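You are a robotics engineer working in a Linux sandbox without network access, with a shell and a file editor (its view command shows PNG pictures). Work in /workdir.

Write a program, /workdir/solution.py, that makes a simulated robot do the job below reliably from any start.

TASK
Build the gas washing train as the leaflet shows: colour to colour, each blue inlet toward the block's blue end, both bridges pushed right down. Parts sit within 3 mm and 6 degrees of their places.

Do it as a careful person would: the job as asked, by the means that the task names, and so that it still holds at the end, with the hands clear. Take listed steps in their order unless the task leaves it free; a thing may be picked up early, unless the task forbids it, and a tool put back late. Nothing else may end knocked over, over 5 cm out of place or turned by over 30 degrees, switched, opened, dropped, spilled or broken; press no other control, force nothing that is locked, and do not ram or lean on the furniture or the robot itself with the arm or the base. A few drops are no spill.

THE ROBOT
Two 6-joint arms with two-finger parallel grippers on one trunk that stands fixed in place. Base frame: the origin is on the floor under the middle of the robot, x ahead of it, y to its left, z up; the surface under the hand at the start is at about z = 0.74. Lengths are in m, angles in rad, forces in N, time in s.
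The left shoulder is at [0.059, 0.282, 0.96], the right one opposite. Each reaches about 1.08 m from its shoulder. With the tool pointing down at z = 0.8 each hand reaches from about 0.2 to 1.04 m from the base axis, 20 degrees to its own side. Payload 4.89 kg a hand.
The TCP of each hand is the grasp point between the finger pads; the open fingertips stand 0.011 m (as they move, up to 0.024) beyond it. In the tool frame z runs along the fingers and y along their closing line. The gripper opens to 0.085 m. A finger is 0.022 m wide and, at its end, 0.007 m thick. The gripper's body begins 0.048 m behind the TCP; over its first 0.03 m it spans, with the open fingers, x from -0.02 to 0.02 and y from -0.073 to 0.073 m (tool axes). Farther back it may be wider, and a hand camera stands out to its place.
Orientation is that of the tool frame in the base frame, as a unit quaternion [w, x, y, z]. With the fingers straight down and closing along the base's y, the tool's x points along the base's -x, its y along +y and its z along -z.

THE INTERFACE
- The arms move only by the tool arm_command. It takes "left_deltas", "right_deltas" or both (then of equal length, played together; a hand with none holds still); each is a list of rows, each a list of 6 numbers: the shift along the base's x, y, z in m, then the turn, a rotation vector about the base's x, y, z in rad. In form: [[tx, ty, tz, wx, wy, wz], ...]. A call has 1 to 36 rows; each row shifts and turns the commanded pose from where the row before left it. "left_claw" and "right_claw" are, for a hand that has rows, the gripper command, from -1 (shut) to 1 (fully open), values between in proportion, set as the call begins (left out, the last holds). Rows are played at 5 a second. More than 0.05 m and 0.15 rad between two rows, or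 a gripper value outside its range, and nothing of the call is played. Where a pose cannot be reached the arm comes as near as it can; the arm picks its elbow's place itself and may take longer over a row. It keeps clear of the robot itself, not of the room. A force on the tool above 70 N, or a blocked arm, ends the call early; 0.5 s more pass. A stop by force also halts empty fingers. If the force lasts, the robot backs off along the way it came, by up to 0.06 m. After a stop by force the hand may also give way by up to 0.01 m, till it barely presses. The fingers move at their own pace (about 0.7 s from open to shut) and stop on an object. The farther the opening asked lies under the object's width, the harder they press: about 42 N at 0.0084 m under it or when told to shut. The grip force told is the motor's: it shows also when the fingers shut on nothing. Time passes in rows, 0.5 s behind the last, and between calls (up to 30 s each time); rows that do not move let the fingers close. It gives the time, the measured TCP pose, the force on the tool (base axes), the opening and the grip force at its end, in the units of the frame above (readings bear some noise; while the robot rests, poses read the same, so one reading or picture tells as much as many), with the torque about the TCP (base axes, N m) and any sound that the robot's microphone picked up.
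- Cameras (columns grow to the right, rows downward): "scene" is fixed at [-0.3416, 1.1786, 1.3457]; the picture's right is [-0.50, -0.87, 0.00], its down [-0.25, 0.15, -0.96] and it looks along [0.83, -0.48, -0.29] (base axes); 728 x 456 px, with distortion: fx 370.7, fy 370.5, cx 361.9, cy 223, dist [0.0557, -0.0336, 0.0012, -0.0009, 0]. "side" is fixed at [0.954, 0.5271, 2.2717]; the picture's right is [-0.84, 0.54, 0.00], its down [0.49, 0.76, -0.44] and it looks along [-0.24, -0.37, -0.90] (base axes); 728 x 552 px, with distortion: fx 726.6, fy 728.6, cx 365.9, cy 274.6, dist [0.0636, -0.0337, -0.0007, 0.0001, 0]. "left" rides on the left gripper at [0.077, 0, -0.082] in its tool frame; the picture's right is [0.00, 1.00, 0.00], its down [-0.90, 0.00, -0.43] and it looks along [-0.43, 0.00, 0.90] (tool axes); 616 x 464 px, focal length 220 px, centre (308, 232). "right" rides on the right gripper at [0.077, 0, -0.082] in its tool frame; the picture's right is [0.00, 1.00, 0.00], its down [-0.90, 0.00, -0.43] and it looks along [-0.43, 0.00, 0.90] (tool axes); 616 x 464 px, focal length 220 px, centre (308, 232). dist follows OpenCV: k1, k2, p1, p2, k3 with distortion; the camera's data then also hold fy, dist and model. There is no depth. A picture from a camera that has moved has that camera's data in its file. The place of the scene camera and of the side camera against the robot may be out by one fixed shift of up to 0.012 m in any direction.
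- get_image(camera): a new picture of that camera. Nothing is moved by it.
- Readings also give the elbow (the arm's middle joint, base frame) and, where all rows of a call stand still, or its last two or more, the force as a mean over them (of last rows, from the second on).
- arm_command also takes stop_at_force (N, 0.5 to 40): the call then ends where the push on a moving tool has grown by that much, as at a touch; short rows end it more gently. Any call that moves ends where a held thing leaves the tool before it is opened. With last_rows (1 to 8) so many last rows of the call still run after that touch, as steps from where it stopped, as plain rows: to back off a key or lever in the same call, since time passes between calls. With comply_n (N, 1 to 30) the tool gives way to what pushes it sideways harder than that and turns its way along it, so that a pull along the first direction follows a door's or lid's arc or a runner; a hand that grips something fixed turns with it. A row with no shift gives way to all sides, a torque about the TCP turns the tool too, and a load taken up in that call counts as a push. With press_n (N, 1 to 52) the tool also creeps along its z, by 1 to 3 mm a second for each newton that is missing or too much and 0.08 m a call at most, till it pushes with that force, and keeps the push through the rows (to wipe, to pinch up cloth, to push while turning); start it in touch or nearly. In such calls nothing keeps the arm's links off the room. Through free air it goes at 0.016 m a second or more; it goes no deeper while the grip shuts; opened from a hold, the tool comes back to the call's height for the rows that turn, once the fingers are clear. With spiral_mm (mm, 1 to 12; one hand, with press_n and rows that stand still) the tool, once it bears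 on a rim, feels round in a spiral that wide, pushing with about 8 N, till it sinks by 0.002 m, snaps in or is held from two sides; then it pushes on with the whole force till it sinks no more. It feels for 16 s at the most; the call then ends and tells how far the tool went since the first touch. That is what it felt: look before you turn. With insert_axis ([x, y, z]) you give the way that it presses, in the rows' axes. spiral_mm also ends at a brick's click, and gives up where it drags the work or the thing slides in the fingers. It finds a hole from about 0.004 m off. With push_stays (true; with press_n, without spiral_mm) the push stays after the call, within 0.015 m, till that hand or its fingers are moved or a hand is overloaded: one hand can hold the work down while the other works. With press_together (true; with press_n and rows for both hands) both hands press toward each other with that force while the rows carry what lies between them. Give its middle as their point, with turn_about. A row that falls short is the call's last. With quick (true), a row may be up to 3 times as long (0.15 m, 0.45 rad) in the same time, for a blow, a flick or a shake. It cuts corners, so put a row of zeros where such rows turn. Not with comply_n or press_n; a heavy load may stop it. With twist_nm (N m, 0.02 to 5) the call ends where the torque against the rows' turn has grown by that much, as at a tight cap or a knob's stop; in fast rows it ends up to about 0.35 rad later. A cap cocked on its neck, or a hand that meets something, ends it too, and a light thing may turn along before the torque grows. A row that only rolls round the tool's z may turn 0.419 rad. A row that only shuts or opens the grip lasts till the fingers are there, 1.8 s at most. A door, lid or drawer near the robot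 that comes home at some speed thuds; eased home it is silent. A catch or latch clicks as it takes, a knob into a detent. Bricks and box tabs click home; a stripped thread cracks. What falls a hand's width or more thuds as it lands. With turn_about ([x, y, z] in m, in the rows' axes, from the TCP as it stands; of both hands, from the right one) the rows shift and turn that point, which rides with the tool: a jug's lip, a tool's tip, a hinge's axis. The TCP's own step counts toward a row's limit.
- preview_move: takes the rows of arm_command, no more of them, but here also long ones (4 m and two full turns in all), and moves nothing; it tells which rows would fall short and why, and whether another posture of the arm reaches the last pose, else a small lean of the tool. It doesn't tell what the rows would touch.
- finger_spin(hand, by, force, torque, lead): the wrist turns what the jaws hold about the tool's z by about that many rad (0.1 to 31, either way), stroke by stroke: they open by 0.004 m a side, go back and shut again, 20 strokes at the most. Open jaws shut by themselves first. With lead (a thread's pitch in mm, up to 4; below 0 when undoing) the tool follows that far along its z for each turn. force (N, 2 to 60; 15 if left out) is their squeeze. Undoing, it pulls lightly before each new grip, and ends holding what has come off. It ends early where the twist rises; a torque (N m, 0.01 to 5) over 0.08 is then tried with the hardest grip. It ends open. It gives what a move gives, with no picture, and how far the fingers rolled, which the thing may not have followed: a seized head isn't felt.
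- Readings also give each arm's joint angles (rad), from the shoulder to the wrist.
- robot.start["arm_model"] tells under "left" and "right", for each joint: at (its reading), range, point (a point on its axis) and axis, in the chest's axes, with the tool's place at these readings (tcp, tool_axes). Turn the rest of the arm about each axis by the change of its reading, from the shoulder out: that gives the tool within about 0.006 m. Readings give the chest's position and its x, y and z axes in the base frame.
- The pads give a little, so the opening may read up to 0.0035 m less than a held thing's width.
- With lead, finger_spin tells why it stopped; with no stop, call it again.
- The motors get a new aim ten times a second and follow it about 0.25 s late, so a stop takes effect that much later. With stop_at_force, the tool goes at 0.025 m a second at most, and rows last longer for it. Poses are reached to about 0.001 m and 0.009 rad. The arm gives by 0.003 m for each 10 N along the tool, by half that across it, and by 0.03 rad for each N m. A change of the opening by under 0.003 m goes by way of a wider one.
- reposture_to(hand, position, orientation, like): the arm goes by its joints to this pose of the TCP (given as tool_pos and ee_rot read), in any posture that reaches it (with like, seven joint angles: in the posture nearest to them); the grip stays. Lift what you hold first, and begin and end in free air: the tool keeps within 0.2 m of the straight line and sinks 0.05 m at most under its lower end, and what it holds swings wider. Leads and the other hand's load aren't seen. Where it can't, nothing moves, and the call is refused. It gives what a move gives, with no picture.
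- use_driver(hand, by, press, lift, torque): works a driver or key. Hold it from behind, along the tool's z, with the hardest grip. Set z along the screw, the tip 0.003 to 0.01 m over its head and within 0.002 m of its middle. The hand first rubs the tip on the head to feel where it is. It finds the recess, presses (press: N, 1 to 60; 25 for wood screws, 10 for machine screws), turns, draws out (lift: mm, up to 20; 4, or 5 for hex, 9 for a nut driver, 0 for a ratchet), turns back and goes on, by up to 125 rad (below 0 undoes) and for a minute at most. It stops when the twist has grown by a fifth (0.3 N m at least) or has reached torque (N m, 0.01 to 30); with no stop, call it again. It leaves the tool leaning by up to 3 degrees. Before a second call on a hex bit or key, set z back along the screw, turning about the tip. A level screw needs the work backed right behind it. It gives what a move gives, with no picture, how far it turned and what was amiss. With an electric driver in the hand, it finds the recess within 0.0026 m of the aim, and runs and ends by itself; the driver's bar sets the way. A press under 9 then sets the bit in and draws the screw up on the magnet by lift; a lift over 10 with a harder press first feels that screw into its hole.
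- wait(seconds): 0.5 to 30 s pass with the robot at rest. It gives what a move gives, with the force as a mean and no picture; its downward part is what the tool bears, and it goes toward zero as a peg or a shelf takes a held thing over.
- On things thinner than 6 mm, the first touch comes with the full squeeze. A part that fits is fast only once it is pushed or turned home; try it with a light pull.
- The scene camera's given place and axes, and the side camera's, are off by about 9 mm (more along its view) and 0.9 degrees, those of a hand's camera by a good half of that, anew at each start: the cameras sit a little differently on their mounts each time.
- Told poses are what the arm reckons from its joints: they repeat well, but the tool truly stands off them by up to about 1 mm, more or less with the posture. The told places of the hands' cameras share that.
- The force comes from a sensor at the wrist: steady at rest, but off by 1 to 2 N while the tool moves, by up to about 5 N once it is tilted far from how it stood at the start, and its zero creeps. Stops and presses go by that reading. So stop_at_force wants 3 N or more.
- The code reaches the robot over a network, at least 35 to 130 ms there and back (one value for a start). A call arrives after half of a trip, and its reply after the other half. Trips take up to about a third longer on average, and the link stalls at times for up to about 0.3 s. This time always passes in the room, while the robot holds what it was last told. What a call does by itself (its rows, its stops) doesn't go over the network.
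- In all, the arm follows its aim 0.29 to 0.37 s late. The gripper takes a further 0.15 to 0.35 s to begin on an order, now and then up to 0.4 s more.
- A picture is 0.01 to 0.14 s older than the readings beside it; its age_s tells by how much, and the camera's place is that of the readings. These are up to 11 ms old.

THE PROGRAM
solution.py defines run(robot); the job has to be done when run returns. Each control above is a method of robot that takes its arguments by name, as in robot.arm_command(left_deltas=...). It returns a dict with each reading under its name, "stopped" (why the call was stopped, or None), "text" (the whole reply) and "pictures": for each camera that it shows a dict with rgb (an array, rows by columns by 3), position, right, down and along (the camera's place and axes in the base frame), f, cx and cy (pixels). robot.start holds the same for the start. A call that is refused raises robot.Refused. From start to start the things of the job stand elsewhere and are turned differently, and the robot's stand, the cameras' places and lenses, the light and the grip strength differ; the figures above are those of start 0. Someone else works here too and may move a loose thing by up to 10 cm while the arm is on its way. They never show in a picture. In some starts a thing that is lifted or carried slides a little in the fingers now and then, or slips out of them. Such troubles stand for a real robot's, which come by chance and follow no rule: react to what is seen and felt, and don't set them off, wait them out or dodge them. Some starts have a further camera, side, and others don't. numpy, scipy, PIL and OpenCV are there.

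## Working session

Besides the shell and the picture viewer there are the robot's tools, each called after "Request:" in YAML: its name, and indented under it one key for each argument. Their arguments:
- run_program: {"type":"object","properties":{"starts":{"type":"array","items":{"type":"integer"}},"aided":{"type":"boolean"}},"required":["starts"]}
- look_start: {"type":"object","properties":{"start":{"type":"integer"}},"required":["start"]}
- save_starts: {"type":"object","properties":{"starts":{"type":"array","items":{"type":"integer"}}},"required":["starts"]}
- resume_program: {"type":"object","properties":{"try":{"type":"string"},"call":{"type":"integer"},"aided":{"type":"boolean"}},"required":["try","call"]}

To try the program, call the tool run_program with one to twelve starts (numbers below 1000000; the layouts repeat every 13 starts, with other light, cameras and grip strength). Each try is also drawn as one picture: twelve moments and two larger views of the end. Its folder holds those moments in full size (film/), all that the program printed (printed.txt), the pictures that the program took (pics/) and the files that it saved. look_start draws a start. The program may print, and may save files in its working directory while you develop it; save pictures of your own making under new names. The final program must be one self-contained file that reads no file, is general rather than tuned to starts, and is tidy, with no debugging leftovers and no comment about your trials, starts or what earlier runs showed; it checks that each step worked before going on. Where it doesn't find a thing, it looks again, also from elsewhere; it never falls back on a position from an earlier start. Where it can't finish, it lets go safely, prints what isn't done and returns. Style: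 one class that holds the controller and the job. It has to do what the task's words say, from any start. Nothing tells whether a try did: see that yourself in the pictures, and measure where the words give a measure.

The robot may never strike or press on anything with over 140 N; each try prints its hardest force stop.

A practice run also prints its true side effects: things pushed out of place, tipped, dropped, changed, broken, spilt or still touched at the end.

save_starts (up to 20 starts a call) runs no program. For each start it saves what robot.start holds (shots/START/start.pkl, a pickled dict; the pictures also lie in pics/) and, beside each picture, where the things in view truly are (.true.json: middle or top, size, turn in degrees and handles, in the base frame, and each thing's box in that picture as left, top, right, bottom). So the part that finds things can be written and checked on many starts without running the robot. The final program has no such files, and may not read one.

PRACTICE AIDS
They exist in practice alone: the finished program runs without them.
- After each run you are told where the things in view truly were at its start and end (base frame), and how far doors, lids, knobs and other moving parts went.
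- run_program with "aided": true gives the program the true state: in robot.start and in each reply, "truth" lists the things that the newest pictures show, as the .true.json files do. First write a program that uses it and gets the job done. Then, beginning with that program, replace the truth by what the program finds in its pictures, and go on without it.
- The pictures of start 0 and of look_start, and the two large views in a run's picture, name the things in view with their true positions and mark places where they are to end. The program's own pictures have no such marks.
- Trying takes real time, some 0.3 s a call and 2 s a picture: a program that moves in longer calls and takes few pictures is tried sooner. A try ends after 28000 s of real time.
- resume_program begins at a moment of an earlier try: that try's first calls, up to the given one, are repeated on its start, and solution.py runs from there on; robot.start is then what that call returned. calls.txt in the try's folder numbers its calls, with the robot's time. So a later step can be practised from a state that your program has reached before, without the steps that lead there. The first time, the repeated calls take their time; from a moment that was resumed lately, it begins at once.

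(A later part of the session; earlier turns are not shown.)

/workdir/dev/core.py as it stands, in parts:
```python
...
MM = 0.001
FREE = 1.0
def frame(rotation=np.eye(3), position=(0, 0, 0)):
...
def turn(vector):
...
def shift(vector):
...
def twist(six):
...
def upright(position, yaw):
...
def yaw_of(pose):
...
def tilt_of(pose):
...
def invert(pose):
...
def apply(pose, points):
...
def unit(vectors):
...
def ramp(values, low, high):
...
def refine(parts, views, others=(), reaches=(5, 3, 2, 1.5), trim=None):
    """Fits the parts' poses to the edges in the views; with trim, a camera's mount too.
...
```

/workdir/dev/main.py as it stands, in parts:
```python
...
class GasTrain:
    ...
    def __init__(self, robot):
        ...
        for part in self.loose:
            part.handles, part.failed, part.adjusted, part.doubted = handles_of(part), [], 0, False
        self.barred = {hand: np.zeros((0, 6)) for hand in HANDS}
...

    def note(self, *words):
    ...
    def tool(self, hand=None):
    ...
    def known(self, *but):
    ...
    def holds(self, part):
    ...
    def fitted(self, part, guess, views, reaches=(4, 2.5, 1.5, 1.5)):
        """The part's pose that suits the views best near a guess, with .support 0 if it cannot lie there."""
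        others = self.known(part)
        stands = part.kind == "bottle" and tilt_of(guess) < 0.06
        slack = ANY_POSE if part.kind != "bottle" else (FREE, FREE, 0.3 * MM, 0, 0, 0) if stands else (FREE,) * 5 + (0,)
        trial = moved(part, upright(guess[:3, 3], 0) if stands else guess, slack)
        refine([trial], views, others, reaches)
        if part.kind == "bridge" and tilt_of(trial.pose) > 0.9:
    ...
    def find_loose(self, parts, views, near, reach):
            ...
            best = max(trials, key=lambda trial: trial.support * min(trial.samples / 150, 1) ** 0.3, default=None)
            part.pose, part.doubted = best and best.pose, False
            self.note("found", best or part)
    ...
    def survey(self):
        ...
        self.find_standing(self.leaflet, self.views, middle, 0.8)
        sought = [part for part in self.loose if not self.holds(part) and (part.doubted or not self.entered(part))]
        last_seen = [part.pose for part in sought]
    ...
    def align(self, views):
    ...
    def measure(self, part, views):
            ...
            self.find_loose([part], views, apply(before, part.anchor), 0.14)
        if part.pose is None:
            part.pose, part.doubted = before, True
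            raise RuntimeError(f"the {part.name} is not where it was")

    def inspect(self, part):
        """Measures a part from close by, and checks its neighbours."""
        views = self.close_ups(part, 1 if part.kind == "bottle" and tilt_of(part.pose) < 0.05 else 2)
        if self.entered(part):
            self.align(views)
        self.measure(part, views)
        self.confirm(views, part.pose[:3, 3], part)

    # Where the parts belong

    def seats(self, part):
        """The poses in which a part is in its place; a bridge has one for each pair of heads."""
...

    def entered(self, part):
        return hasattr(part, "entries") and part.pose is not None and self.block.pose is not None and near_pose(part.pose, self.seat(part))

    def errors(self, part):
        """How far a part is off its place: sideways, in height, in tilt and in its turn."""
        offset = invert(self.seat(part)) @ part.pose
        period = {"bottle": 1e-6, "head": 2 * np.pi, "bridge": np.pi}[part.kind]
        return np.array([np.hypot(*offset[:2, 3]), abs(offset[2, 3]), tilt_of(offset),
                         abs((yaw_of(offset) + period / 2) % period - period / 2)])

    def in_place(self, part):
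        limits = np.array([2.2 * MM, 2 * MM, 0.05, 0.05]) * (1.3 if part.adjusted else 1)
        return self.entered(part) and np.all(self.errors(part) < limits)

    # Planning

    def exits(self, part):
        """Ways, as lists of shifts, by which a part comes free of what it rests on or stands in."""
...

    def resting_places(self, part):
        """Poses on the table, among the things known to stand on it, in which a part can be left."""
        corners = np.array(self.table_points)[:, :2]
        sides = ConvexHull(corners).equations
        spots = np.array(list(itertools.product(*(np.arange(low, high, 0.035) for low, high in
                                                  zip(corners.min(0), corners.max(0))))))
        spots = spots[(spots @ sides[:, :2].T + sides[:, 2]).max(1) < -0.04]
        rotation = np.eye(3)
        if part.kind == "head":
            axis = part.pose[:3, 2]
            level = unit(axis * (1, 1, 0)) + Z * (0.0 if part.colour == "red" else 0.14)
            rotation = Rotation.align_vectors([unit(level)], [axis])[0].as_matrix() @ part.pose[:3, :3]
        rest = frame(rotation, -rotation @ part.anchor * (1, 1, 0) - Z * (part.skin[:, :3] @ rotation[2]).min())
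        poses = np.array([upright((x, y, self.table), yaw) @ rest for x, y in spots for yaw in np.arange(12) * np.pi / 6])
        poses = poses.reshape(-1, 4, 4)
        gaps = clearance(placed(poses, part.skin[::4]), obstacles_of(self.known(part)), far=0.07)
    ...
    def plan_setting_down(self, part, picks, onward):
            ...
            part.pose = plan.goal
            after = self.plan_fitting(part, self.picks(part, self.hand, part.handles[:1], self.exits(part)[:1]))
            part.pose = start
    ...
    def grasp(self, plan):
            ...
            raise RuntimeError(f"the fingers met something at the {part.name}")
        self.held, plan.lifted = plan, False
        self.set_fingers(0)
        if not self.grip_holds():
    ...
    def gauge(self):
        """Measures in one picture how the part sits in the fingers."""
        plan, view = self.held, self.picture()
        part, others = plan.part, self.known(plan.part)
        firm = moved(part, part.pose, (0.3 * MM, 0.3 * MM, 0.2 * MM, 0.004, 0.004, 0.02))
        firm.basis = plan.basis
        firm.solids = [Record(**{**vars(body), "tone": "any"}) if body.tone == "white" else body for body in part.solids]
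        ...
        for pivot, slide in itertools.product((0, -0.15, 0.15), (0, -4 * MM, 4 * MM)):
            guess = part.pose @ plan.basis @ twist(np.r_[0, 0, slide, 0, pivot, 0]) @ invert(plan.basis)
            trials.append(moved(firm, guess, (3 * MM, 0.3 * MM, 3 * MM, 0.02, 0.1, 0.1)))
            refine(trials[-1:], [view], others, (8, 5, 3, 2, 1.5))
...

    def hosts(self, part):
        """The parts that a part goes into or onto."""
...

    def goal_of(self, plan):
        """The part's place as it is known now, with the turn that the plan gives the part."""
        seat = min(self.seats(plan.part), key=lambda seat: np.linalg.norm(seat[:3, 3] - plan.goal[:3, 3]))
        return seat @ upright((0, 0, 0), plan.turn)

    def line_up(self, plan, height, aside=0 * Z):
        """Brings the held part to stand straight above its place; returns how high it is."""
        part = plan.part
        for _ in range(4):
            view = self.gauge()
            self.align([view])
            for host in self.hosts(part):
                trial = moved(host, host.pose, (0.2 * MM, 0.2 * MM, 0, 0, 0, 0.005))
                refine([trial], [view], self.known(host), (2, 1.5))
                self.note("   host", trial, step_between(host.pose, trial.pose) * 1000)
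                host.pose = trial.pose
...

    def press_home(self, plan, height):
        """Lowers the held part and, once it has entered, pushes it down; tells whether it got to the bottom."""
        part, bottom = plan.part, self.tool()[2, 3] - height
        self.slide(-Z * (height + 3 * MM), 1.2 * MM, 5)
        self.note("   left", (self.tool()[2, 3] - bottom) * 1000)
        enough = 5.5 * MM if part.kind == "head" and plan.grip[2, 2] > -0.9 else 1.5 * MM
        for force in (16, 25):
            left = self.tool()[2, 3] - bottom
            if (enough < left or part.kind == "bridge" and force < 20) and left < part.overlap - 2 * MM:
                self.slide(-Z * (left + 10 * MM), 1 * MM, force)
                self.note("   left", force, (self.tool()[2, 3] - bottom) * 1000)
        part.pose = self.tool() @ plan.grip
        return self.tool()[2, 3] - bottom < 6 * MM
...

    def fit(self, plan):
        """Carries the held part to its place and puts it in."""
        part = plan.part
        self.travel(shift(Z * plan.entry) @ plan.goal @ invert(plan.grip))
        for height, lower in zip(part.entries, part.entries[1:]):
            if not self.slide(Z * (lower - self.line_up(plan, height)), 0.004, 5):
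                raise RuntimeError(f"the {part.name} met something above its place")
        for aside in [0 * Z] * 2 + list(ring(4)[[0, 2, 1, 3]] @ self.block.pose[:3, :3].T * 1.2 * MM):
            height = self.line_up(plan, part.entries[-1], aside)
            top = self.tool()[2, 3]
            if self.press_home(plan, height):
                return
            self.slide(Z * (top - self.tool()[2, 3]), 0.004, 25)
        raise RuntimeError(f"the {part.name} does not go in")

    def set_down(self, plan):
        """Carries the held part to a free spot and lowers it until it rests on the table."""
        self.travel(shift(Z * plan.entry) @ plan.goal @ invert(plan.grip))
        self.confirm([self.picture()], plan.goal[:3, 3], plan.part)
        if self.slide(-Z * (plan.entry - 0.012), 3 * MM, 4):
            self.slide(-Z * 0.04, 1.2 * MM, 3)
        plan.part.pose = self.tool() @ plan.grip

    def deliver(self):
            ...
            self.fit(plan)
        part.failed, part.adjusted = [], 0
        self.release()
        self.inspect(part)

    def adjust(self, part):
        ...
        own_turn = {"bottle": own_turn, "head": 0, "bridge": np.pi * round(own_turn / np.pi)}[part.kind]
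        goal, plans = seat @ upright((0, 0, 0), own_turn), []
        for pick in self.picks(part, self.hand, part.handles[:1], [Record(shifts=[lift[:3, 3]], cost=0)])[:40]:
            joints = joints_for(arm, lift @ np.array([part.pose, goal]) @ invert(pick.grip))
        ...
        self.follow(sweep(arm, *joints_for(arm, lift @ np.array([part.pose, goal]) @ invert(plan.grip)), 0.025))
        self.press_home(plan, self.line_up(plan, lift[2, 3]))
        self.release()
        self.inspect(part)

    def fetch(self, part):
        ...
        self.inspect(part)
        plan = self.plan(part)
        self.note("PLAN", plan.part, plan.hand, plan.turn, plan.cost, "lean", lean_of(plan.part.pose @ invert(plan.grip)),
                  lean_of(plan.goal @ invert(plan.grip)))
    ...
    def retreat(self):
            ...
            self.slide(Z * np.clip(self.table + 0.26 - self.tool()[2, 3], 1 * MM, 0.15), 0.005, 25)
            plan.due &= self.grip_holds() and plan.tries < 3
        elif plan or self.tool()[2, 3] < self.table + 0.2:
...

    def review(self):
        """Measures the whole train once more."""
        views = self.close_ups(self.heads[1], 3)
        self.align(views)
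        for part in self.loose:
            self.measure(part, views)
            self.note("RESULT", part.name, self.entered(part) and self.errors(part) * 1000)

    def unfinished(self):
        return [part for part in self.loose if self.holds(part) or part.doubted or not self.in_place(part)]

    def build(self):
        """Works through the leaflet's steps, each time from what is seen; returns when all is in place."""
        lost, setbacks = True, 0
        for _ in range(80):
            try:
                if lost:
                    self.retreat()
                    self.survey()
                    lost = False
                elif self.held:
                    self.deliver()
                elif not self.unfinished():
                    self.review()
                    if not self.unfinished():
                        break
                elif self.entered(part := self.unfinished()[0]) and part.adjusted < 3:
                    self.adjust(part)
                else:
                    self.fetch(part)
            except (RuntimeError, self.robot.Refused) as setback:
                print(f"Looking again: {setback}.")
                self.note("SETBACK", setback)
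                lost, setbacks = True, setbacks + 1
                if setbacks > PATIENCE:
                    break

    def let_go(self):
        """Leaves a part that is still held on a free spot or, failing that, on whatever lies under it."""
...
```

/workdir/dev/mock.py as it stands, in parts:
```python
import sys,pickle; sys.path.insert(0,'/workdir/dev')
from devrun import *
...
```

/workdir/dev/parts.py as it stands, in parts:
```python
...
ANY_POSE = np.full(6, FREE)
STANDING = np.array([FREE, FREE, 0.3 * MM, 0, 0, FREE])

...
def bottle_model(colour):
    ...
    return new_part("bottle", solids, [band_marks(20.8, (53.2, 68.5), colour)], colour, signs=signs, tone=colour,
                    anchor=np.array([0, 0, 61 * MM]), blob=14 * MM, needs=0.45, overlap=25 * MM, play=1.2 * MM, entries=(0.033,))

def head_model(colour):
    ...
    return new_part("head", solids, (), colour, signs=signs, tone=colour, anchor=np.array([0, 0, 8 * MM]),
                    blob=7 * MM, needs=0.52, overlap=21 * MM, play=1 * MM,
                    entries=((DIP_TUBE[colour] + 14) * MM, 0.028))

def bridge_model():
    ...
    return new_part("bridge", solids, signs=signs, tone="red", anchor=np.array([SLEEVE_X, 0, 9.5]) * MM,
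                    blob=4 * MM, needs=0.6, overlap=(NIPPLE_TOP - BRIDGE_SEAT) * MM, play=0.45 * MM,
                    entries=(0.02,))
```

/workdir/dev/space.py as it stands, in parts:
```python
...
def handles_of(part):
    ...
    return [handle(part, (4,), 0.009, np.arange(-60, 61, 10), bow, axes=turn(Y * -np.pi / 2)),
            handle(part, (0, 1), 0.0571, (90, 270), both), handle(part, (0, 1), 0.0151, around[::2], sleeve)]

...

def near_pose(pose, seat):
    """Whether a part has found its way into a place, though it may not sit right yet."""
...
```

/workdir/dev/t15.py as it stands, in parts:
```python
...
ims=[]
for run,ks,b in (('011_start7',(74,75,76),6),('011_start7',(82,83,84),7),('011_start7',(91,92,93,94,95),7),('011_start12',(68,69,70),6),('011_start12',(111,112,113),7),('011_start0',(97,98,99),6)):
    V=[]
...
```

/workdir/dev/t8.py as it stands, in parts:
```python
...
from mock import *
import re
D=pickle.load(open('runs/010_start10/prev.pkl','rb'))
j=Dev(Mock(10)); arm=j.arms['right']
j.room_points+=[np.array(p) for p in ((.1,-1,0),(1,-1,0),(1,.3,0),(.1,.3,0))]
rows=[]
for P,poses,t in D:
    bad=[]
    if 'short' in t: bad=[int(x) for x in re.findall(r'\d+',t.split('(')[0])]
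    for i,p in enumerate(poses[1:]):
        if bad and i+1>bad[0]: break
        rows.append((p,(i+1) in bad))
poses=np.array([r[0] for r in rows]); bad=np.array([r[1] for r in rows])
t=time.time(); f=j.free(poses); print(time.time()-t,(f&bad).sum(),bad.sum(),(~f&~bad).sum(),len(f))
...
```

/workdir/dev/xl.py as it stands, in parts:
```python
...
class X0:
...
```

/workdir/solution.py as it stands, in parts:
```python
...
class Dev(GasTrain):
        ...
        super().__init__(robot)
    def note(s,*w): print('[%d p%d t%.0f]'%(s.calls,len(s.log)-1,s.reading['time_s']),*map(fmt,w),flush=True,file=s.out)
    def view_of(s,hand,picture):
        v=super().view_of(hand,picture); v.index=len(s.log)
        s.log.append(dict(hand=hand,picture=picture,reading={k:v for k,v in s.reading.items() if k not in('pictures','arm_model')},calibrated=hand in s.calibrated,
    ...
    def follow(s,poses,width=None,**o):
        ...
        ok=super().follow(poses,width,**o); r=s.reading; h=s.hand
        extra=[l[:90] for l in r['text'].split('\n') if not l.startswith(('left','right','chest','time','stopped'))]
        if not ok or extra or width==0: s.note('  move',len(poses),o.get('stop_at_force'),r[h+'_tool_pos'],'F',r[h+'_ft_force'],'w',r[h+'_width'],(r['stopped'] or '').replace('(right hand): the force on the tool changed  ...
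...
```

```bash
cd /workdir; python3 - <<'E'
import re
def sub(path,old,new,cnt=1):
    s=open(path).read(); assert s.count(old)>=1,(path,old); assert cnt!=1 or s.count(old)==1,(old,s.count(old)); open(path,'w').write(s.replace(old,new))
def method(name,new,path='dev/main.py'):
    s=open(path).read(); m=re.search(r'^    def %s\(.*?(?=^    def |^    # |^\n\ndef )'%name,s,flags=re.M|re.S); assert m,name
    open(path,'w').write(s[:m.start()]+(new.strip('\n')+'\n\n' if new else '')+s[m.end():])
open('dev/ed.py','w').write('''import re
def sub(path,old,new):
    path='/workdir/dev/'+path+'.py'; s=open(path).read(); assert s.count(old)==1,(old,s.count(old)); open(path,'w').write(s.replace(old,new))
def method(name,new,path='/workdir/dev/main.py'):
    s=open(path).read(); m=re.search(r'^    def %s\\(.*?(?=^    def |^    # |^\\n\\ndef )'%name,s,flags=re.M|re.S); assert m,name
    open(path,'w').write(s[:m.start()]+(new.strip('\\n')+'\\n\\n' if new else '')+s[m.end():])
''')
E
cp -r dev /tmp/dev_011
python3 - <<'E'
import sys; sys.path.insert(0,'/workdir/dev')
from ed import *
sub('parts','''                    anchor=np.array([0, 0, 61 * MM]), blob=14 * MM, needs=0.45, overlap=25 * MM, play=1.2 * MM, entries=(0.033,))''',
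'''                    anchor=np.array([0, 0, 61 * MM]), blob=14 * MM, needs=0.45, settled=(FREE, FREE, 0.3 * MM, 0, 0, 0),
                    entries=(0.033,), play=1.2 * MM, pushed=(0, 0), home=14 * MM, limits=(1.6 * MM, 2 * MM, 0.05, 0.05))''')
sub('parts','''                    blob=7 * MM, needs=0.52, overlap=21 * MM, play=1 * MM,
                    entries=((DIP_TUBE[colour] + 14) * MM, 0.028))''',
'''                    blob=7 * MM, needs=0.52, settled=(FREE, FREE, FREE, 0.004, 0.004, FREE),
                    entries=((DIP_TUBE[colour] + 14) * MM, 0.028), play=1 * MM, pushed=(5 * MM, 18 * MM), home=8 * MM,
                    limits=(2.8 * MM, 2 * MM, 0.05, 0.04))''')
sub('parts','''                    blob=4 * MM, needs=0.6, overlap=(NIPPLE_TOP - BRIDGE_SEAT) * MM, play=0.45 * MM,
                    entries=(0.02,))''',
'''                    blob=4 * MM, needs=0.6, settled=(FREE, FREE, FREE, 0.003, FREE, FREE), entries=(0.02,),
                    play=0.6 * MM, pushed=(-FREE, 16 * MM), home=4.5 * MM, limits=(1.5 * MM, 2 * MM, 0.06, 0.05))''')
sub('parts','''STANDING = ''','''TOLERANCE = np.array([2.8 * MM, 2.8 * MM, 0.09, 0.09])
STANDING = ''')
sub('space','handle(part, (0, 1), 0.0151, around[::2], sleeve)','handle(part, (0, 1), 0.0152, np.arange(0, 360, 15), sleeve)')
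sub('main','part.handles, part.failed, part.adjusted, part.doubted = handles_of(part), [], 0, False',
 'part.handles, part.failed, part.adjusted, part.checked, part.lost = handles_of(part), [], 0, False, False')
sub('main','''        others = self.known(part)
        stands = part.kind == "bottle" and tilt_of(guess) < 0.06
        slack = ANY_POSE if part.kind != "bottle" else (FREE, FREE, 0.3 * MM, 0, 0, 0) if stands else (FREE,) * 5 + (0,)
        trial = moved(part, upright(guess[:3, 3], 0) if stands else guess, slack)
''','''        others = self.known(part)
        trial = moved(part, guess, np.r_[ANY_POSE[:5], FREE * (part.kind != "bottle")])
        if tilt_of(guess) < 0.06 and (part.kind == "bottle" or any(near_pose(guess, seat) for seat in self.seats(part))):
            trial = moved(part, upright(guess[:3, 3], yaw_of(guess)), part.settled)
''')
sub('main','part.pose, part.doubted = best and best.pose, False','part.pose, part.checked, part.lost = best and best.pose, False, False')
sub('main','(part.doubted or not self.entered(part))','(part.lost or not self.entered(part))')
sub('main','''            part.pose, part.doubted = before, True
            raise RuntimeError(f"the {part.name} is not where it was")
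''','''            part.pose, part.lost = before, True
            raise RuntimeError(f"the {part.name} is not where it was")
        part.checked = True
''')
method('inspect','''
    def inspect(self, part):
        """Measures a part from close by, and checks its neighbours."""
        if part.pose is None:
            raise RuntimeError(f"the {part.name} is not to be seen")
        views = self.close_ups(part, 1 if part.kind == "bottle" and tilt_of(part.pose) < 0.05 else 2)
        if self.entered(part):
            self.align(views)
        self.measure(part, views)
        self.confirm(views, part.pose[:3, 3], part)
''')
method('seats','''
    def pairs(self):
        """The neighbouring heads that are on their bottles."""
        return [pair for pair in zip(self.heads, self.heads[1:]) if all(map(self.entered, pair))]

    def seats(self, part):
        """The poses in which a part is in its place; a bridge has one for each pair of heads."""
        if part.kind == "bridge":
            return [span(first.pose[:3, 3], second.pose[:3, 3], BRIDGE_SEAT * MM) for first, second in self.pairs()]
        height = SOCKET_FLOOR + BOTTLE_TOP * (part.kind == "head")
        return [self.block.pose @ shift(np.array([(COLOURS.index(part.colour) - 1) * PITCH, 0, height]) * MM)]
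''')
sub('space','''def near_pose(''','''def span(first, second, rise):
    """The upright pose above the middle between two points, its x along their line."""
    return upright((first + second) / 2 + Z * rise, np.arctan2(*(second - first)[1::-1]))


def near_pose(''')
method('entered','''
    def entered(self, part):
        return hasattr(part, "entries") and part.pose is not None and near_pose(part.pose, self.seat(part))

    def hosts(self, part):
        """The loose parts that a part goes into or onto."""
        if part.kind == "bridge":
            return min(self.pairs(), key=lambda pair: sum(np.sum((head.pose - part.pose)[:2, 3] ** 2) for head in pair))
        return [bottle for bottle in self.bottles if part.kind == "head" and bottle.colour == part.colour]

    def covered(self, part):
        return any(host is part for other in self.loose if self.entered(other) for host in self.hosts(other))
''')
method('in_place','''
    def in_place(self, part):
        """A part is set right once if it is off by more than its own close limits; then the job's tolerance holds."""
        if not part.checked or self.holds(part) or not self.entered(part):
            return False
        return self.covered(part) or np.all(self.errors(part) < (TOLERANCE if part.adjusted else part.limits))
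''')
s=open('/workdir/dev/main.py').read()
i=s.rindex('    def hosts(self, part):'); k=s.index('    def goal_of(')
open('/workdir/dev/main.py','w').write(s[:i]+s[k:])
method('goal_of','''
    def goal_of(self, plan):
        """Where the held part meets its hosts, with the turn that the plan gives it."""
        part, hosts = plan.part, self.hosts(plan.part)
        seat = min(self.seats(part), key=lambda seat: np.linalg.norm(seat[:3, 3] - plan.goal[:3, 3]))
        if part.kind == "head":
            seat[:2, 3] = hosts[0].pose[:2, 3]
        elif part.kind == "bridge" and not self.entered(part):
            tips = [apply(head.pose, np.array([side * NIPPLE_X, 0, NIPPLE_TOP]) * MM) for head, side in zip(hosts, (1, -1))]
            seat = span(*tips, (BRIDGE_SEAT - NIPPLE_TOP) * MM)
        return seat @ upright((0, 0, 0), plan.turn)
''')
sub('main','''        firm = moved(part, part.pose, (0.3 * MM, 0.3 * MM, 0.2 * MM, 0.004, 0.004, 0.02))
''','''        visible = np.eye(6)[2] if part.kind == "bottle" else np.ones(6)
        firm = moved(part, part.pose, visible * (0.3 * MM, 0.3 * MM, 0.2 * MM, 0.004, 0.004, 0.02))
''')
sub('main','''twist(np.r_[0, 0, slide, 0, pivot, 0]) @ invert(plan.basis)
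            trials.append(moved(firm, guess, (3 * MM, 0.3 * MM, 3 * MM, 0.02, 0.1, 0.1)))''',
'''twist(visible * (0, 0, slide, 0, pivot, 0)) @ invert(plan.basis)
            trials.append(moved(firm, guess, visible * (3 * MM, 0.3 * MM, 3 * MM, 0.02, 0.1, 0.1)))''')
sub('main','''"""Measures in one picture how the part sits in the fingers."""''','''"""Measures in one picture how the part sits in the fingers; a bottle's band shows only how far it has slid."""''')
sub('main','''                trial = moved(host, host.pose, (0.2 * MM, 0.2 * MM, 0, 0, 0, 0.005))
                refine([trial], [view], self.known(host), (2, 1.5))
''','''                trial = moved(host, host.pose, np.multiply((0.2 * MM, 0.2 * MM, 0, 0, 0, 0.005), 1 if host.checked else 4))
                refine([trial], [view], self.known(host), (2, 1.5) if host.checked else (4, 2, 1.5))
''')
method('press_home','''
    def press_home(self, plan, height):
        """Lowers the held part and, where it needs that, pushes it down; tells whether it has gone in."""
        part, bottom = plan.part, self.tool()[2, 3] - height
        self.slide(-Z * (height + 3 * MM), 1.2 * MM, 5)
        left = self.tool()[2, 3] - bottom
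        if part.pushed[0] < left < part.pushed[1]:
            self.slide(-Z * (left + 9 * MM), 1 * MM, 15)
        self.gauge()
        self.note("   left", left * 1000, (self.tool()[2, 3] - bottom) * 1000, (part.pose - self.goal_of(plan))[2, 3] * 1000)
        return (part.pose - self.goal_of(plan))[2, 3] < part.home and tilt_of(part.pose) < 0.12
''')
method('fit','''
    def fit(self, plan):
        """Carries the held part to its place and puts it in; where it meets a rim, tries again a little aside."""
        part = plan.part
        self.travel(shift(Z * plan.entry) @ plan.goal @ invert(plan.grip))
        for height, lower in zip(part.entries, part.entries[1:]):
            if not self.slide(Z * (lower - self.line_up(plan, height)), 0.004, 5):
                raise RuntimeError(f"the {part.name} met something above its place")
        swing = unit(np.cross(Z, self.tool()[:3, 1])) * 2.2 * part.play
        for along, across in ((0, 0), (1, 0), (-1, 0), (0, 1), (0, -1), (2, 0), (-2, 0)):
            height = self.line_up(plan, part.entries[-1], along * swing + across * np.cross(Z, swing))
            top = self.tool()[2, 3]
            if self.press_home(plan, height):
                return
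            for host in self.hosts(part):
                host.checked = False
            self.slide(Z * (top - self.tool()[2, 3]), 0.004, 25)
        raise RuntimeError(f"the {part.name} does not go in")
''')
sub('main','''            self.slide(-Z * 0.04, 1.2 * MM, 3)
        plan.part.pose = self.tool() @ plan.grip
''','''            self.slide(-Z * 0.04, 1.2 * MM, 3)
''')
sub('main','''        part.failed, part.adjusted = [], 0
        self.release()
        self.inspect(part)
''','''        part.pose = plan.goal if plan.turn is None else self.goal_of(plan)
        part.failed, part.adjusted = [], 0
        self.release()
''')
sub('main','''        self.held, plan.lifted = plan, False
''','''        self.held, plan.lifted, part.checked = plan, False, False
''')
sub('main','''        goal, plans = seat @ upright((0, 0, 0), own_turn), []
''','''        height = max((part.pose - seat)[2, 3], 0)
        goal, plans = seat @ upright(Z * height, own_turn), []
''')
sub('main','''        self.press_home(plan, self.line_up(plan, lift[2, 3]))
        self.release()
        self.inspect(part)
''','''        if self.press_home(plan, self.line_up(plan, height + lift[2, 3])):
            part.pose = self.goal_of(plan)
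        self.release()
''')
sub('main','''        if part.pose is None:
            raise RuntimeError(f"the {part.name} is not to be seen")
        self.inspect(part)
        plan = self.plan(part)
''','''        plan = self.plan(part)
''')
sub('main','plan.tries < 3','plan.tries < 2')
method('review','''
    def review(self):
        """Looks the whole train over; a part that is not as it was left has to be checked again."""
        views = self.close_ups(self.heads[1], 3)
        self.align(views)
        for part in self.loose:
            trial = moved(part, part.pose, (0.3 * MM,) * 3 + (0.003,) * 3)
            refine([trial], views, self.known(part), (2, 1.5))
            part.checked = trial.support > 0.5 and np.linalg.norm((trial.pose - part.pose)[:3, 3]) < 1.5 * MM
            self.note("RESULT", trial, part.checked, self.errors(part) * 1000)
''')
method('unfinished','''
    def unfinished(self):
        return [part for part in self.loose if not self.in_place(part)]

    def advance(self):
        """Takes the next step with the first part, in the leaflet's order, that is not in its place."""
        part = self.unfinished()[0]
        if not part.checked:
            self.inspect(part)
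        elif self.entered(part) and part.adjusted < 3:
            self.adjust(part)
        else:
            self.fetch(part)
''')
method('build','''
    def build(self):
        """Works through the leaflet's steps, each time from what is seen; returns when all is in place."""
        astray, reviewed, setbacks = True, False, 0
        for _ in range(160):
            try:
                if astray:
                    self.retreat()
                    self.survey()
                    astray = False
                elif self.held:
                    self.deliver()
                    reviewed = False
                elif self.unfinished():
                    self.advance()
                elif reviewed:
                    break
                else:
                    self.review()
                    reviewed = True
            except (RuntimeError, self.robot.Refused) as setback:
                print(f"Looking again: {setback}.")
                self.note("SETBACK", setback)
                astray, reviewed, setbacks = True, False, setbacks + 1
                if setbacks > PATIENCE:
                    break
''')
method('resting_places','''
    def resting_places(self, part):
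        """Poses on the table, among the things known to stand on it, in which a part can be left."""
        corners = np.array(self.table_points)[:, :2]
        sides = ConvexHull(corners).equations
        spots = np.array(list(itertools.product(*(np.arange(low, high, 0.035) for low, high in
                                                  zip(corners.min(0), corners.max(0))))))
        spots = spots[(spots @ sides[:, :2].T + sides[:, 2]).max(1) < -0.04]
        rests = [frame(rotation, -rotation @ part.anchor * (1, 1, 0) - Z * (part.skin[:, :3] @ rotation[2]).min())
                 for rotation in resting_turns(part)]
        poses = np.array([upright((x, y, self.table), yaw) @ rest for x, y in spots for rest in rests
                          for yaw in np.arange(12) * np.pi / 6]).reshape(-1, 4, 4)
        gaps = clearance(placed(poses, part.skin[::4]), obstacles_of(self.known(part)), far=0.07)
        return poses[gaps > 0.025], 2 * ramp(gaps[gaps > 0.025], 0.07, 0.025)
''')
sub('space','''def span(''','''def resting_turns(part):
    """The orientations, apart from yaw, in which a part is left on the table: a head lies, a lying bridge may."""
    axis, rotation = part.pose[:3, 2], part.pose[:3, :3]
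    if part.kind == "head":
        level = unit(axis * (1, 1, 0)) + Z * (0.0 if part.colour == "red" else 0.14)
        return [Rotation.align_vectors([unit(level)], [axis])[0].as_matrix() @ rotation]
    return [np.eye(3)] + [turn(X * 1.71 * np.sign(rotation[2, 1]))] * int(part.kind == "bridge" and axis[2] < 0.5)


def span(''')
sub('main','''            after = self.plan_fitting(part, self.picks(part, self.hand, part.handles[:1], self.exits(part)[:1]))''',
'''            handles = part.handles[:2 if part.kind == "bridge" else 1]
            after = self.plan_fitting(part, self.picks(part, self.hand, handles, self.exits(part)[:1]))''')
E
cat > dev/t16.py <<'E'
import sys; sys.path.insert(0,'dev')
from mock import *
j=replay('011_start0'); b=[p for p in j.bridges if not j.entered(p)][0]
j.table_points=[p.pose[:3,3] for p in j.known()]+[e for e in (q[:3,3] for q in j.D['log'][12]['poses'] if q is not None)]
b.pose=j.fitted(b,b.pose,j.all[115:117]).pose
for k in range(3):
    t=time.time(); pl=j.plan(b); G=invert(pl.grip)
    print(pl.hand,pl.turn,pl.cost,pl.width,np.degrees([lean_of(b.pose@G),lean_of(pl.goal@G),tilt_of(pl.goal)]),pl.goal[:3,3]*1000,time.time()-t)
    b.pose=pl.goal
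    if pl.turn is not None: break
E
python3 dev/t16.py
```

```text
left None 8.931631473746158 0.0571 [10.5  8.  98. ] [698.4 -12.3 749.9] 4.013533353805542
right 3.141592653589793 4.821629038261761 0.0571 [38. 60.  0.] [ 627.  -147.5  894.7] 3.450054407119751
```

```bash
cd /workdir; python3 - <<'E'
import sys; sys.path.insert(0,'/workdir/dev')
from ed import *
sub('main','''            except (RuntimeError, self.robot.Refused) as setback:
                print(f"Looking''','''            except (RuntimeError, ValueError, self.robot.Refused) as setback:
                print(f"Looking''')
sub('devrun',"if not l.startswith(('left','right','chest','time','stopped'))]","if not l.startswith(('left_','right_','chest','time','stopped'))]")
sub('devrun',"    def note(s,*w): print(","    def note(s,*w):\n        if w[0]=='SETBACK' and not isinstance(w[1],RuntimeError): print(traceback.format_exc(),file=s.out)\n        print(")
E
python3 dev/build.py dev; python3 -m pyflakes solution.py 2>/dev/null | head
```

```text
1806 lines; longest 290
```

Request:
run_program:
  starts: [0,2,1,3]
  aided: true

```text
start 0: the program ran to its end; ended at 513 s after 206 calls; force stops 0; side effects: train bottle yellow broken; picture: runs/012_start0/film.png
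truly, at the start (base frame, m): bottle block middle [0.598, -0.12, 0.757], turned -46.0 degrees; red banded gas bottle middle [0.841, -0.289, 0.792], turned -5.0 degrees; red bottle head middle [0.666, 0.128, 0.769], turned 60.0 degrees; yellow banded gas bottle middle [0.452, -0.092, 0.792], turned -15.0 degrees; yellow bottle head middle [0.426, -0.04, 0.753], turned 71.0 degrees; green banded gas bottle middle [0.571, -0.224, 0.792], turned -12.0 degrees; green bottle head middle [0.608, 0.206, 0.754], turned -7.0 degrees; glass bridge middle [0.604, 0.088, 0.775], turned -139.0 degrees; glass bridge middle [0.659, 0.261, 0.747], turned -34.0 degrees; head rack middle [0.597, 0.09, 0.79], turned -42.0 degrees; right hotplate plug middle [0.628, 0.529, 0.786], turned -45.0 degrees
truly, at the end (base frame, m): bottle block middle [0.598, -0.12, 0.757], turned -46.0 degrees; red banded gas bottle middle [0.547, -0.066, 0.801], turned 144.0 degrees; red bottle head middle [0.666, 0.128, 0.769], turned 60.0 degrees; yellow banded gas bottle middle [10.249, 0.053, -60.038], turned -161.0 degrees; yellow bottle head middle [0.426, -0.04, 0.753], turned 71.0 degrees; green banded gas bottle middle [0.611, -0.28, 0.761], turned 40.0 degrees; green bottle head middle [0.608, 0.206, 0.754], turned -7.0 degrees; glass bridge middle [0.604, 0.088, 0.775], turned -139.0 degrees; glass bridge middle [0.659, 0.261, 0.747], turned -34.0 degrees
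Looking again: the yellow bottle has moved.
Looking again: the yellow bottle has moved.
Looking again: the yellow bottle has moved.
Looking again: the arm was stopped on its way.
Looking again: the yellow bottle is not where it was.
Not done: yellow bottle, green bottle, red head, yellow head, green head, bridge, bridge not in place.
real time 639 s, cpu 113 s

start 2: the program ran to its end; ended at 639 s after 306 calls; force stops 0; side effects: none; picture: runs/012_start2/film.png
truly, at the start (base frame, m): bottle block middle [0.651, -0.186, 0.757], turned -39.0 degrees; red banded gas bottle middle [0.627, -0.306, 0.792], turned 87.0 degrees; red bottle head middle [0.782, 0.149, 0.757], turned -131.0 degrees; yellow banded gas bottle middle [0.492, -0.027, 0.792], turned 62.0 degrees; yellow bottle head middle [0.557, 0.059, 0.823], turned -49.0 degrees; green banded gas bottle middle [0.462, -0.151, 0.792], turned -165.0 degrees; green bottle head middle [0.475, -0.103, 0.754], turned 96.0 degrees; glass bridge middle [0.621, 0.011, 0.781], turned 41.0 degrees; glass bridge middle [0.685, 0.09, 0.775], turned -154.0 degrees; head rack middle [0.622, 0.07, 0.79], turned -49.0 degrees; right hotplate plug middle [0.663, 0.494, 0.786], turned -45.0 degrees
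truly, at the end (base frame, m): bottle block middle [0.651, -0.186, 0.757], turned -39.0 degrees; red banded gas bottle middle [0.594, -0.139, 0.801], turned -118.0 degrees; red bottle head middle [0.594, -0.139, 0.857], turned -38.0 degrees; yellow banded gas bottle middle [0.653, -0.188, 0.801], turned 23.0 degrees; yellow bottle head middle [0.653, -0.188, 0.837], turned -38.0 degrees; green banded gas bottle middle [0.713, -0.236, 0.801], turned -179.0 degrees; green bottle head middle [0.712, -0.235, 0.837], turned -39.0 degrees; glass bridge middle [0.684, -0.212, 0.915], turned -39.0 degrees; glass bridge middle [0.624, -0.164, 0.915], turned 139.0 degrees
Looking again: the green bottle does not go in.
The gas washing train is built.
real time 894 s, cpu 58 s

start 1: the program ran to its end; ended at 905 s after 410 calls; force stops 0; side effects: none; picture: runs/012_start1/film.png
truly, at the start (base frame, m): bottle block middle [0.565, -0.203, 0.757], turned -37.0 degrees; red banded gas bottle middle [0.838, -0.357, 0.792], turned -111.0 degrees; red bottle head middle [0.65, -0.021, 0.757], turned -24.0 degrees; yellow banded gas bottle middle [0.468, -0.01, 0.792], turned 98.0 degrees; yellow bottle head middle [0.563, 0.056, 0.823], turned -45.0 degrees; green banded gas bottle middle [0.543, -0.033, 0.792], turned 136.0 degrees; green bottle head middle [0.707, 0.121, 0.763], turned 151.0 degrees; glass bridge middle [0.63, 0.012, 0.781], turned 45.0 degrees; glass bridge middle [0.686, 0.069, 0.781], turned 45.0 degrees; head rack middle [0.627, 0.071, 0.79], turned -45.0 degrees; right hotplate plug middle [0.663, 0.494, 0.786], turned -45.0 degrees; gas train leaflet middle [0.979, -0.043, 0.873], turned -89.0 degrees
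truly, at the end (base frame, m): bottle block middle [0.565, -0.203, 0.757], turned -37.0 degrees; red banded gas bottle middle [0.506, -0.159, 0.801], turned 46.0 degrees; red bottle head middle [0.506, -0.159, 0.857], turned -37.0 degrees; yellow banded gas bottle middle [0.567, -0.205, 0.801], turned -105.0 degrees; yellow bottle head middle [0.567, -0.205, 0.837], turned -37.0 degrees; green banded gas bottle middle [0.628, -0.25, 0.801], turned 114.0 degrees; green bottle head middle [0.628, -0.249, 0.837], turned -36.0 degrees; glass bridge middle [0.537, -0.182, 0.915], turned 143.0 degrees; glass bridge middle [0.598, -0.228, 0.915], turned -36.0 degrees
Looking again: the green bottle does not go in.
Looking again: the green bottle does not go in.
The gas washing train is built.
real time 1202 s, cpu 94 s

start 3: the program ran to its end; ended at 841 s after 326 calls; force stops 0; side effects: none; picture: runs/012_start3/film.png
truly, at the start (base frame, m): bottle block middle [0.582, -0.17, 0.757], turned 155.0 degrees; red banded gas bottle middle [0.796, -0.284, 0.792], turned -167.0 degrees; red bottle head middle [0.653, 0.126, 0.843], turned -45.0 degrees; yellow banded gas bottle middle [0.668, 0.218, 0.792], turned 31.0 degrees; yellow bottle head middle [0.466, 0.019, 0.755], turned -105.0 degrees; green banded gas bottle middle [0.441, -0.033, 0.792], turned -75.0 degrees; green bottle head middle [0.707, 0.205, 0.754], turned 3.0 degrees; glass bridge middle [0.629, 0.01, 0.775], turned 46.0 degrees; glass bridge middle [0.697, 0.059, 0.781], turned 45.0 degrees; right hotplate plug middle [0.663, 0.494, 0.786], turned -45.0 degrees; head rack middle [0.638, 0.062, 0.79], turned -45.0 degrees; red wash bottle cap middle [0.765,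 0.737, 1.046], turned -87.0 degrees; ethanol wash bottle middle [0.762, 0.705, 0.99], turned -87.0 degrees; coil spring middle [0.702, 0.731, 0.915], turned -133.0 degrees
truly, at the end (base frame, m): bottle block middle [0.582, -0.17, 0.757], turned 155.0 degrees; red banded gas bottle middle [0.65, -0.201, 0.801], turned -13.0 degrees; red bottle head middle [0.65, -0.201, 0.857], turned 155.0 degrees; yellow banded gas bottle middle [0.581, -0.169, 0.801], turned 21.0 degrees; yellow bottle head middle [0.582, -0.169, 0.837], turned 154.0 degrees; green banded gas bottle middle [0.513, -0.136, 0.801], turned -86.0 degrees; green bottle head middle [0.513, -0.137, 0.837], turned 153.0 degrees; glass bridge middle [0.547, -0.153, 0.915], turned -24.0 degrees; glass bridge middle [0.615, -0.184, 0.915], turned -25.0 degrees
Looking again: the arm did not arrive.
Looking again: the yellow head did not come free.
Looking again: the arm did not arrive.
The gas washing train is built.
real time 1000 s, cpu 96 s
```

```bash
cd /workdir; awk '{n=substr($1,2)+0} n>=28&&n<=140' runs/012_start0/notes.txt | grep -v "standing\|found" | sed 's/  */ /g' | cut -c1-200 | head -60
```

```text
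[28 p14 t72] gauge <red bottle [ 841.2 -289.9 773.9] yaw 0.1 tilt 0.3 sup 1.00/37> 1.00 1.00 [ 0. 0. 0.1 0. 0. -0. ]
[28 p14 t72] DELIVER -2.88 [547.5 -66. 749. ] lean 0
[29 p14 t79] move 33 None [0.5477, -0.0662, 0.8554] F [0.9, -1.1, -0.4] w 0.04 ["right joints allow a turn about the tool's z of: [2.793, -3.316]"]
[30 p15 t79] gauge <red bottle [547.9 -66.1 782.1] yaw 149.2 tilt 0.3 sup 1.00/38> 1.00 1.00 [ 0. 0. 0.1 -0. 0. 0. ]
[30 p15 t79] block <block [ 601.3 -120.5 740. ] yaw -45.8 tilt 0.0 sup 0.99/181>
[30 p15 t79] error [ 0.4 0.1 -0.1 5.3 -0. 1.1]
[31 p15 t80] move 2 6 [0.5477, -0.0656, 0.8561] F [1.0, 0.0, -0.5] w 0.04 ["right joints allow a turn about the tool's z of: [2.793, -3.316]"]
[32 p15 t87] move 32 5 [0.5481, -0.0655, 0.8236] F [0.0, -0.3, 0.0] w 0.04 stopped in row 30 F ["right joints allow a turn about the tool's z of: [2.793, -3.316]"]
[33 p16 t87] gauge <red bottle [548.6 -65.6 750.7] yaw 149.2 tilt 0.3 sup 1.00/36> 1.00 1.00 [-0. 0. 0.1 -0. 0. -0. ]
[33 p16 t87] left 0.609 0.609 1.736
[34 p16 t88] move 1 None [0.5481, -0.0655, 0.8237] F [0.7, -0.7, 0.2] w 0.0516 ["right joints allow a turn about the tool's z of: [2.793, -3.316]"]
[35 p16 t92] move 16 8 [0.5475, -0.0657, 0.899] F [0.5, -0.7, -0.7] w 0.0516 ["right joints allow a turn about the tool's z of: [2.793, -3.316]"]
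[36 p16 t94] move 5 None [0.5081, -0.0809, 0.9346] F [0.0, -0.5, -1.1] w 0.0516 ["right joints allow a turn about the tool's z of: [2.967, -2.967]"]
[37 p17 t94] block <block [ 600.8 -120.5 740. ] yaw -45.8 tilt 0.0 sup 1.00/240>
[37 p17 t94] measure <red bottle [548.3 -65.2 749. ] yaw 149.2 tilt 0.0 sup 0.79/43>
[38 p17 t96] move 5 None [0.4123, -0.1059, 0.9255] F [1.6, 0.5, -0.9] w 0.0516 ["right joints allow a turn about the tool's z of: [2.967, -3.142]"]
[39 p18 t96] measure <yellow bottle [454. -91.1 740. ] yaw -0.0 tilt 0.0 sup 0.95/42>
[39 p18 t96] PLAN <yellow bottle [454. -91.1 740. ] yaw -0.0 tilt 0.0 sup 0.00/0> right -2.88 0.4697 lean 0 2.581e-08
[40 p18 t104] move 27 None [0.4541, -0.0915, 0.8891] F [0.3, 0.0, 0.4] w 0.0576 ["right joints allow a turn about the tool's z of: [0.175, -5.934]"]
[41 p19 t104] hover <yellow bottle [453.4 -91.4 740. ] yaw -0.0 tilt 0.0 sup 0.12/24> [-0.6 -0.3 0.1 0.4 -0.7 -0. ]
[41 p19 t104] SETBACK the yellow bottle has moved
[42 p19 t108] move 16 8 [0.454, -0.0914, 0.9637] F [1.1, -0.8, -0.2] w 0.0576 ["right joints allow a turn about the tool's z of: [0.175, -5.934]"]
[43 p19 t111] move 9 None [0.6108, -0.0427, 1.0605] F [0.3, 0.0, -0.4] w 0.0852 ["right joints allow a turn about the tool's z of: [0.873, -5.061]"]
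[45 p20 t114] move 15 None [0.4886, -0.0943, 1.0596] F [1.7, -0.1, 0.1] w 0.0852 ["right joints allow a turn about the tool's z of: [2.443, -3.665]"]
[47 p21 t118] move 15 None [0.5757, -0.1945, 1.06] F [0.2, 0.9, 0.3] w 0.0852 ["right joints allow a turn about the tool's z of: [4.014, -1.92]"]
[49 p22 t122] move 15 None [0.7046, -0.1694, 1.0599] F [0.7, -0.5, -0.1] w 0.0852 ["right joints allow a turn about the tool's z of: [5.585, -0.524]"]
[51 p23 t126] move 10 None [0.6974, 0.0726, 1.0601] F [0.8, 0.6, -0.1] w 0.0852 ["right joints allow a turn about the tool's z of: [5.411, -0.524]"]
[53 p24 t130] move 15 None [0.5911, -0.0097, 1.0607] F [1.3, 0.0, 0.8] w 0.0852 ["right joints allow a turn about the tool's z of: [4.014, -1.92]"]
[55 p25 t134] move 15 None [0.4979, 0.0889, 1.0595] F [1.1, -0.5, 0.0] w 0.0852 ["right joints allow a turn about the tool's z of: [2.269, -3.665]"]
[57 p26 t138] move 15 None [0.5855, 0.1901, 1.0594] F [1.0, -0.4, 0.0] w 0.0852 ["right joints allow a turn about the tool's z of: [0.873, -5.061]"]
[59 p27 t154] move 10 None [0.4285, 0.0455, 1.0598] F [1.6, 0.1, 0.0] w 0.0852 ["right joints allow a turn about the tool's z of: [0.873, -5.061]"]
[61 p28 t158] move 15 None [0.3271, -0.0385, 1.0608] F [1.2, 0.2, 0.0] w 0.0852 ["right joints allow a turn about the tool's z of: [2.443, -3.665]"]
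[63 p29 t162] move 15 None [0.4381, -0.1108, 1.0596] F [0.0, 0.4, 0.6] w 0.0852 ["right joints allow a turn about the tool's z of: [4.014, -1.92]"]
[65 p30 t166] move 15 None [0.5552, -0.0492, 1.06] F [1.7, 0.6, 0.5] w 0.0852 ["right joints allow a turn about the tool's z of: [5.585, -0.349]"]
[67 p31 t170] move 8 None [0.4716, -0.0907, 0.8887] F [1.1, 0.6, 0.9] w 0.0852 ["right joints allow a turn about the tool's z of: [5.76, -0.175]"]
[68 p32 t170] measure <yellow bottle [452.2 -92.1 739.8] yaw 0.0 tilt 0.0 sup 0.98/41>
[68 p32 t170] PLAN <yellow bottle [452.2 -92.1 739.8] yaw 0.0 tilt 0.0 sup 0.00/0> right 2.094 0.4697 lean 0 0
[69 p32 t177] move 24 None [0.4519, -0.0928, 0.8882] F [0.8, -0.9, 0.6] w 0.0572 ["right joints allow a turn about the tool's z of: [3.316, -2.793]"]
[70 p33 t177] hover <yellow bottle [452.6 -91.8 739.9] yaw -0.0 tilt 0.0 sup 0.29/24> [ 0.5 0.4 0.1 -0.4 0.5 0. ]
[70 p33 t177] SETBACK the yellow bottle has moved
[71 p33 t181] move 16 8 [0.4518, -0.0926, 0.9629] F [0.5, -1.2, 0.5] w 0.0572 ["right joints allow a turn about the tool's z of: [3.316, -2.793]"]
[72 p33 t186] move 20 None [0.7041, -0.1687, 1.0606] F [-0.2, 0.4, 0.5] w 0.0852 ["right joints allow a turn about the tool's z of: [5.585, -0.524]"]
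[74 p34 t190] move 15 None [0.5748, -0.1947, 1.0599] F [1.5, 0.4, 0.3] w 0.0852 ["right joints allow a turn about the tool's z of: [4.014, -1.92]"]
[76 p35 t194] move 15 None [0.4889, -0.0944, 1.0594] F [1.4, -0.4, 0.3] w 0.0852 ["right joints allow a turn about the tool's z of: [2.443, -3.665]"]
[78 p36 t197] move 15 None [0.6098, -0.0426, 1.0601] F [1.0, -0.7, -1.0] w 0.0852 ["right joints allow a turn about the tool's z of: [0.873, -5.061]"]
[80 p37 t202] move 9 None [0.5857, 0.1901, 1.0602] F [0.5, -0.7, 0.3] w 0.0852 ["right joints allow a turn about the tool's z of: [0.873, -5.061]"]
[82 p38 t206] move 15 None [0.4988, 0.0881, 1.0599] F [1.1, 0.0, 1.2] w 0.0852 ["right joints allow a turn about the tool's z of: [2.269, -3.665]"]
[84 p39 t210] move 15 None [0.5905, -0.009, 1.0602] F [0.6, -0.3, 0.2] w 0.0852 ["right joints allow a turn about the tool's z of: [4.014, -1.92]"]
[86 p40 t214] move 15 None [0.6973, 0.0721, 1.0597] F [0.4, -0.2, 0.5] w 0.0852 ["right joints allow a turn about the tool's z of: [5.411, -0.524]"]
[88 p41 t230] move 9 None [0.5551, -0.0495, 1.06] F [0.7, 0.0, 1.3] w 0.0852 ["right joints allow a turn about the tool's z of: [5.585, -0.349]"]
[90 p42 t234] move 15 None [0.4386, -0.1107, 1.06] F [1.3, 0.0, 0.2] w 0.0852 ["right joints allow a turn about the tool's z of: [4.014, -1.92]"]
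[92 p43 t238] move 15 None [0.3267, -0.0394, 1.0597] F [-0.1, -0.2, 1.3] w 0.0852 ["right joints allow a turn about the tool's z of: [2.443, -3.665]"]
[94 p44 t241] move 15 None [0.4291, 0.0449, 1.0603] F [1.4, -0.8, 0.7] w 0.0852 ["right joints allow a turn about the tool's z of: [0.873, -5.061]"]
[96 p45 t247] move 14 None [0.8035, 0.0126, 1.0597] F [1.6, 0.0, -0.2] w 0.0852 ["right joints allow a turn about the tool's z of: [1.047, -5.061]"]
[98 p46 t251] move 15 None [0.6878, 0.0121, 1.0601] F [0.4, 0.5, 0.3] w 0.0852 ["right joints allow a turn about the tool's z of: [2.269, -3.665]"]
[100 p47 t254] move 15 None [0.7732, -0.0895, 1.06] F [0.6, 0.0, 0.2] w 0.0852 ["right joints allow a turn about the tool's z of: [4.014, -2.094]"]
[102 p48 t258] move 15 None [0.8108, -0.0199, 1.0607] F [-0.3, -1.5, -0.8] w 0.0852 ["right joints allow a turn about the tool's z of: [5.236, -0.698]"]
[104 p49 t263] move 9 None [0.6595, 0.179, 1.0589] F [0.8, -1.2, -0.9] w 0.0852 ["right joints allow a turn about the tool's z of: [5.411, -0.524]"]
[106 p50 t267] move 15 None [0.6, 0.106, 1.0604] F [1.1, -1.2, 0.1] w 0.0852 ["right joints allow a turn about the tool's z of: [4.014, -2.094]"]
[108 p51 t271] move 15 None [0.485, 0.1731, 1.0597] F [1.1, -0.1, 0.1] w 0.0852 ["right joints allow a turn about the tool's z of: [2.269, -3.665]"]
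```

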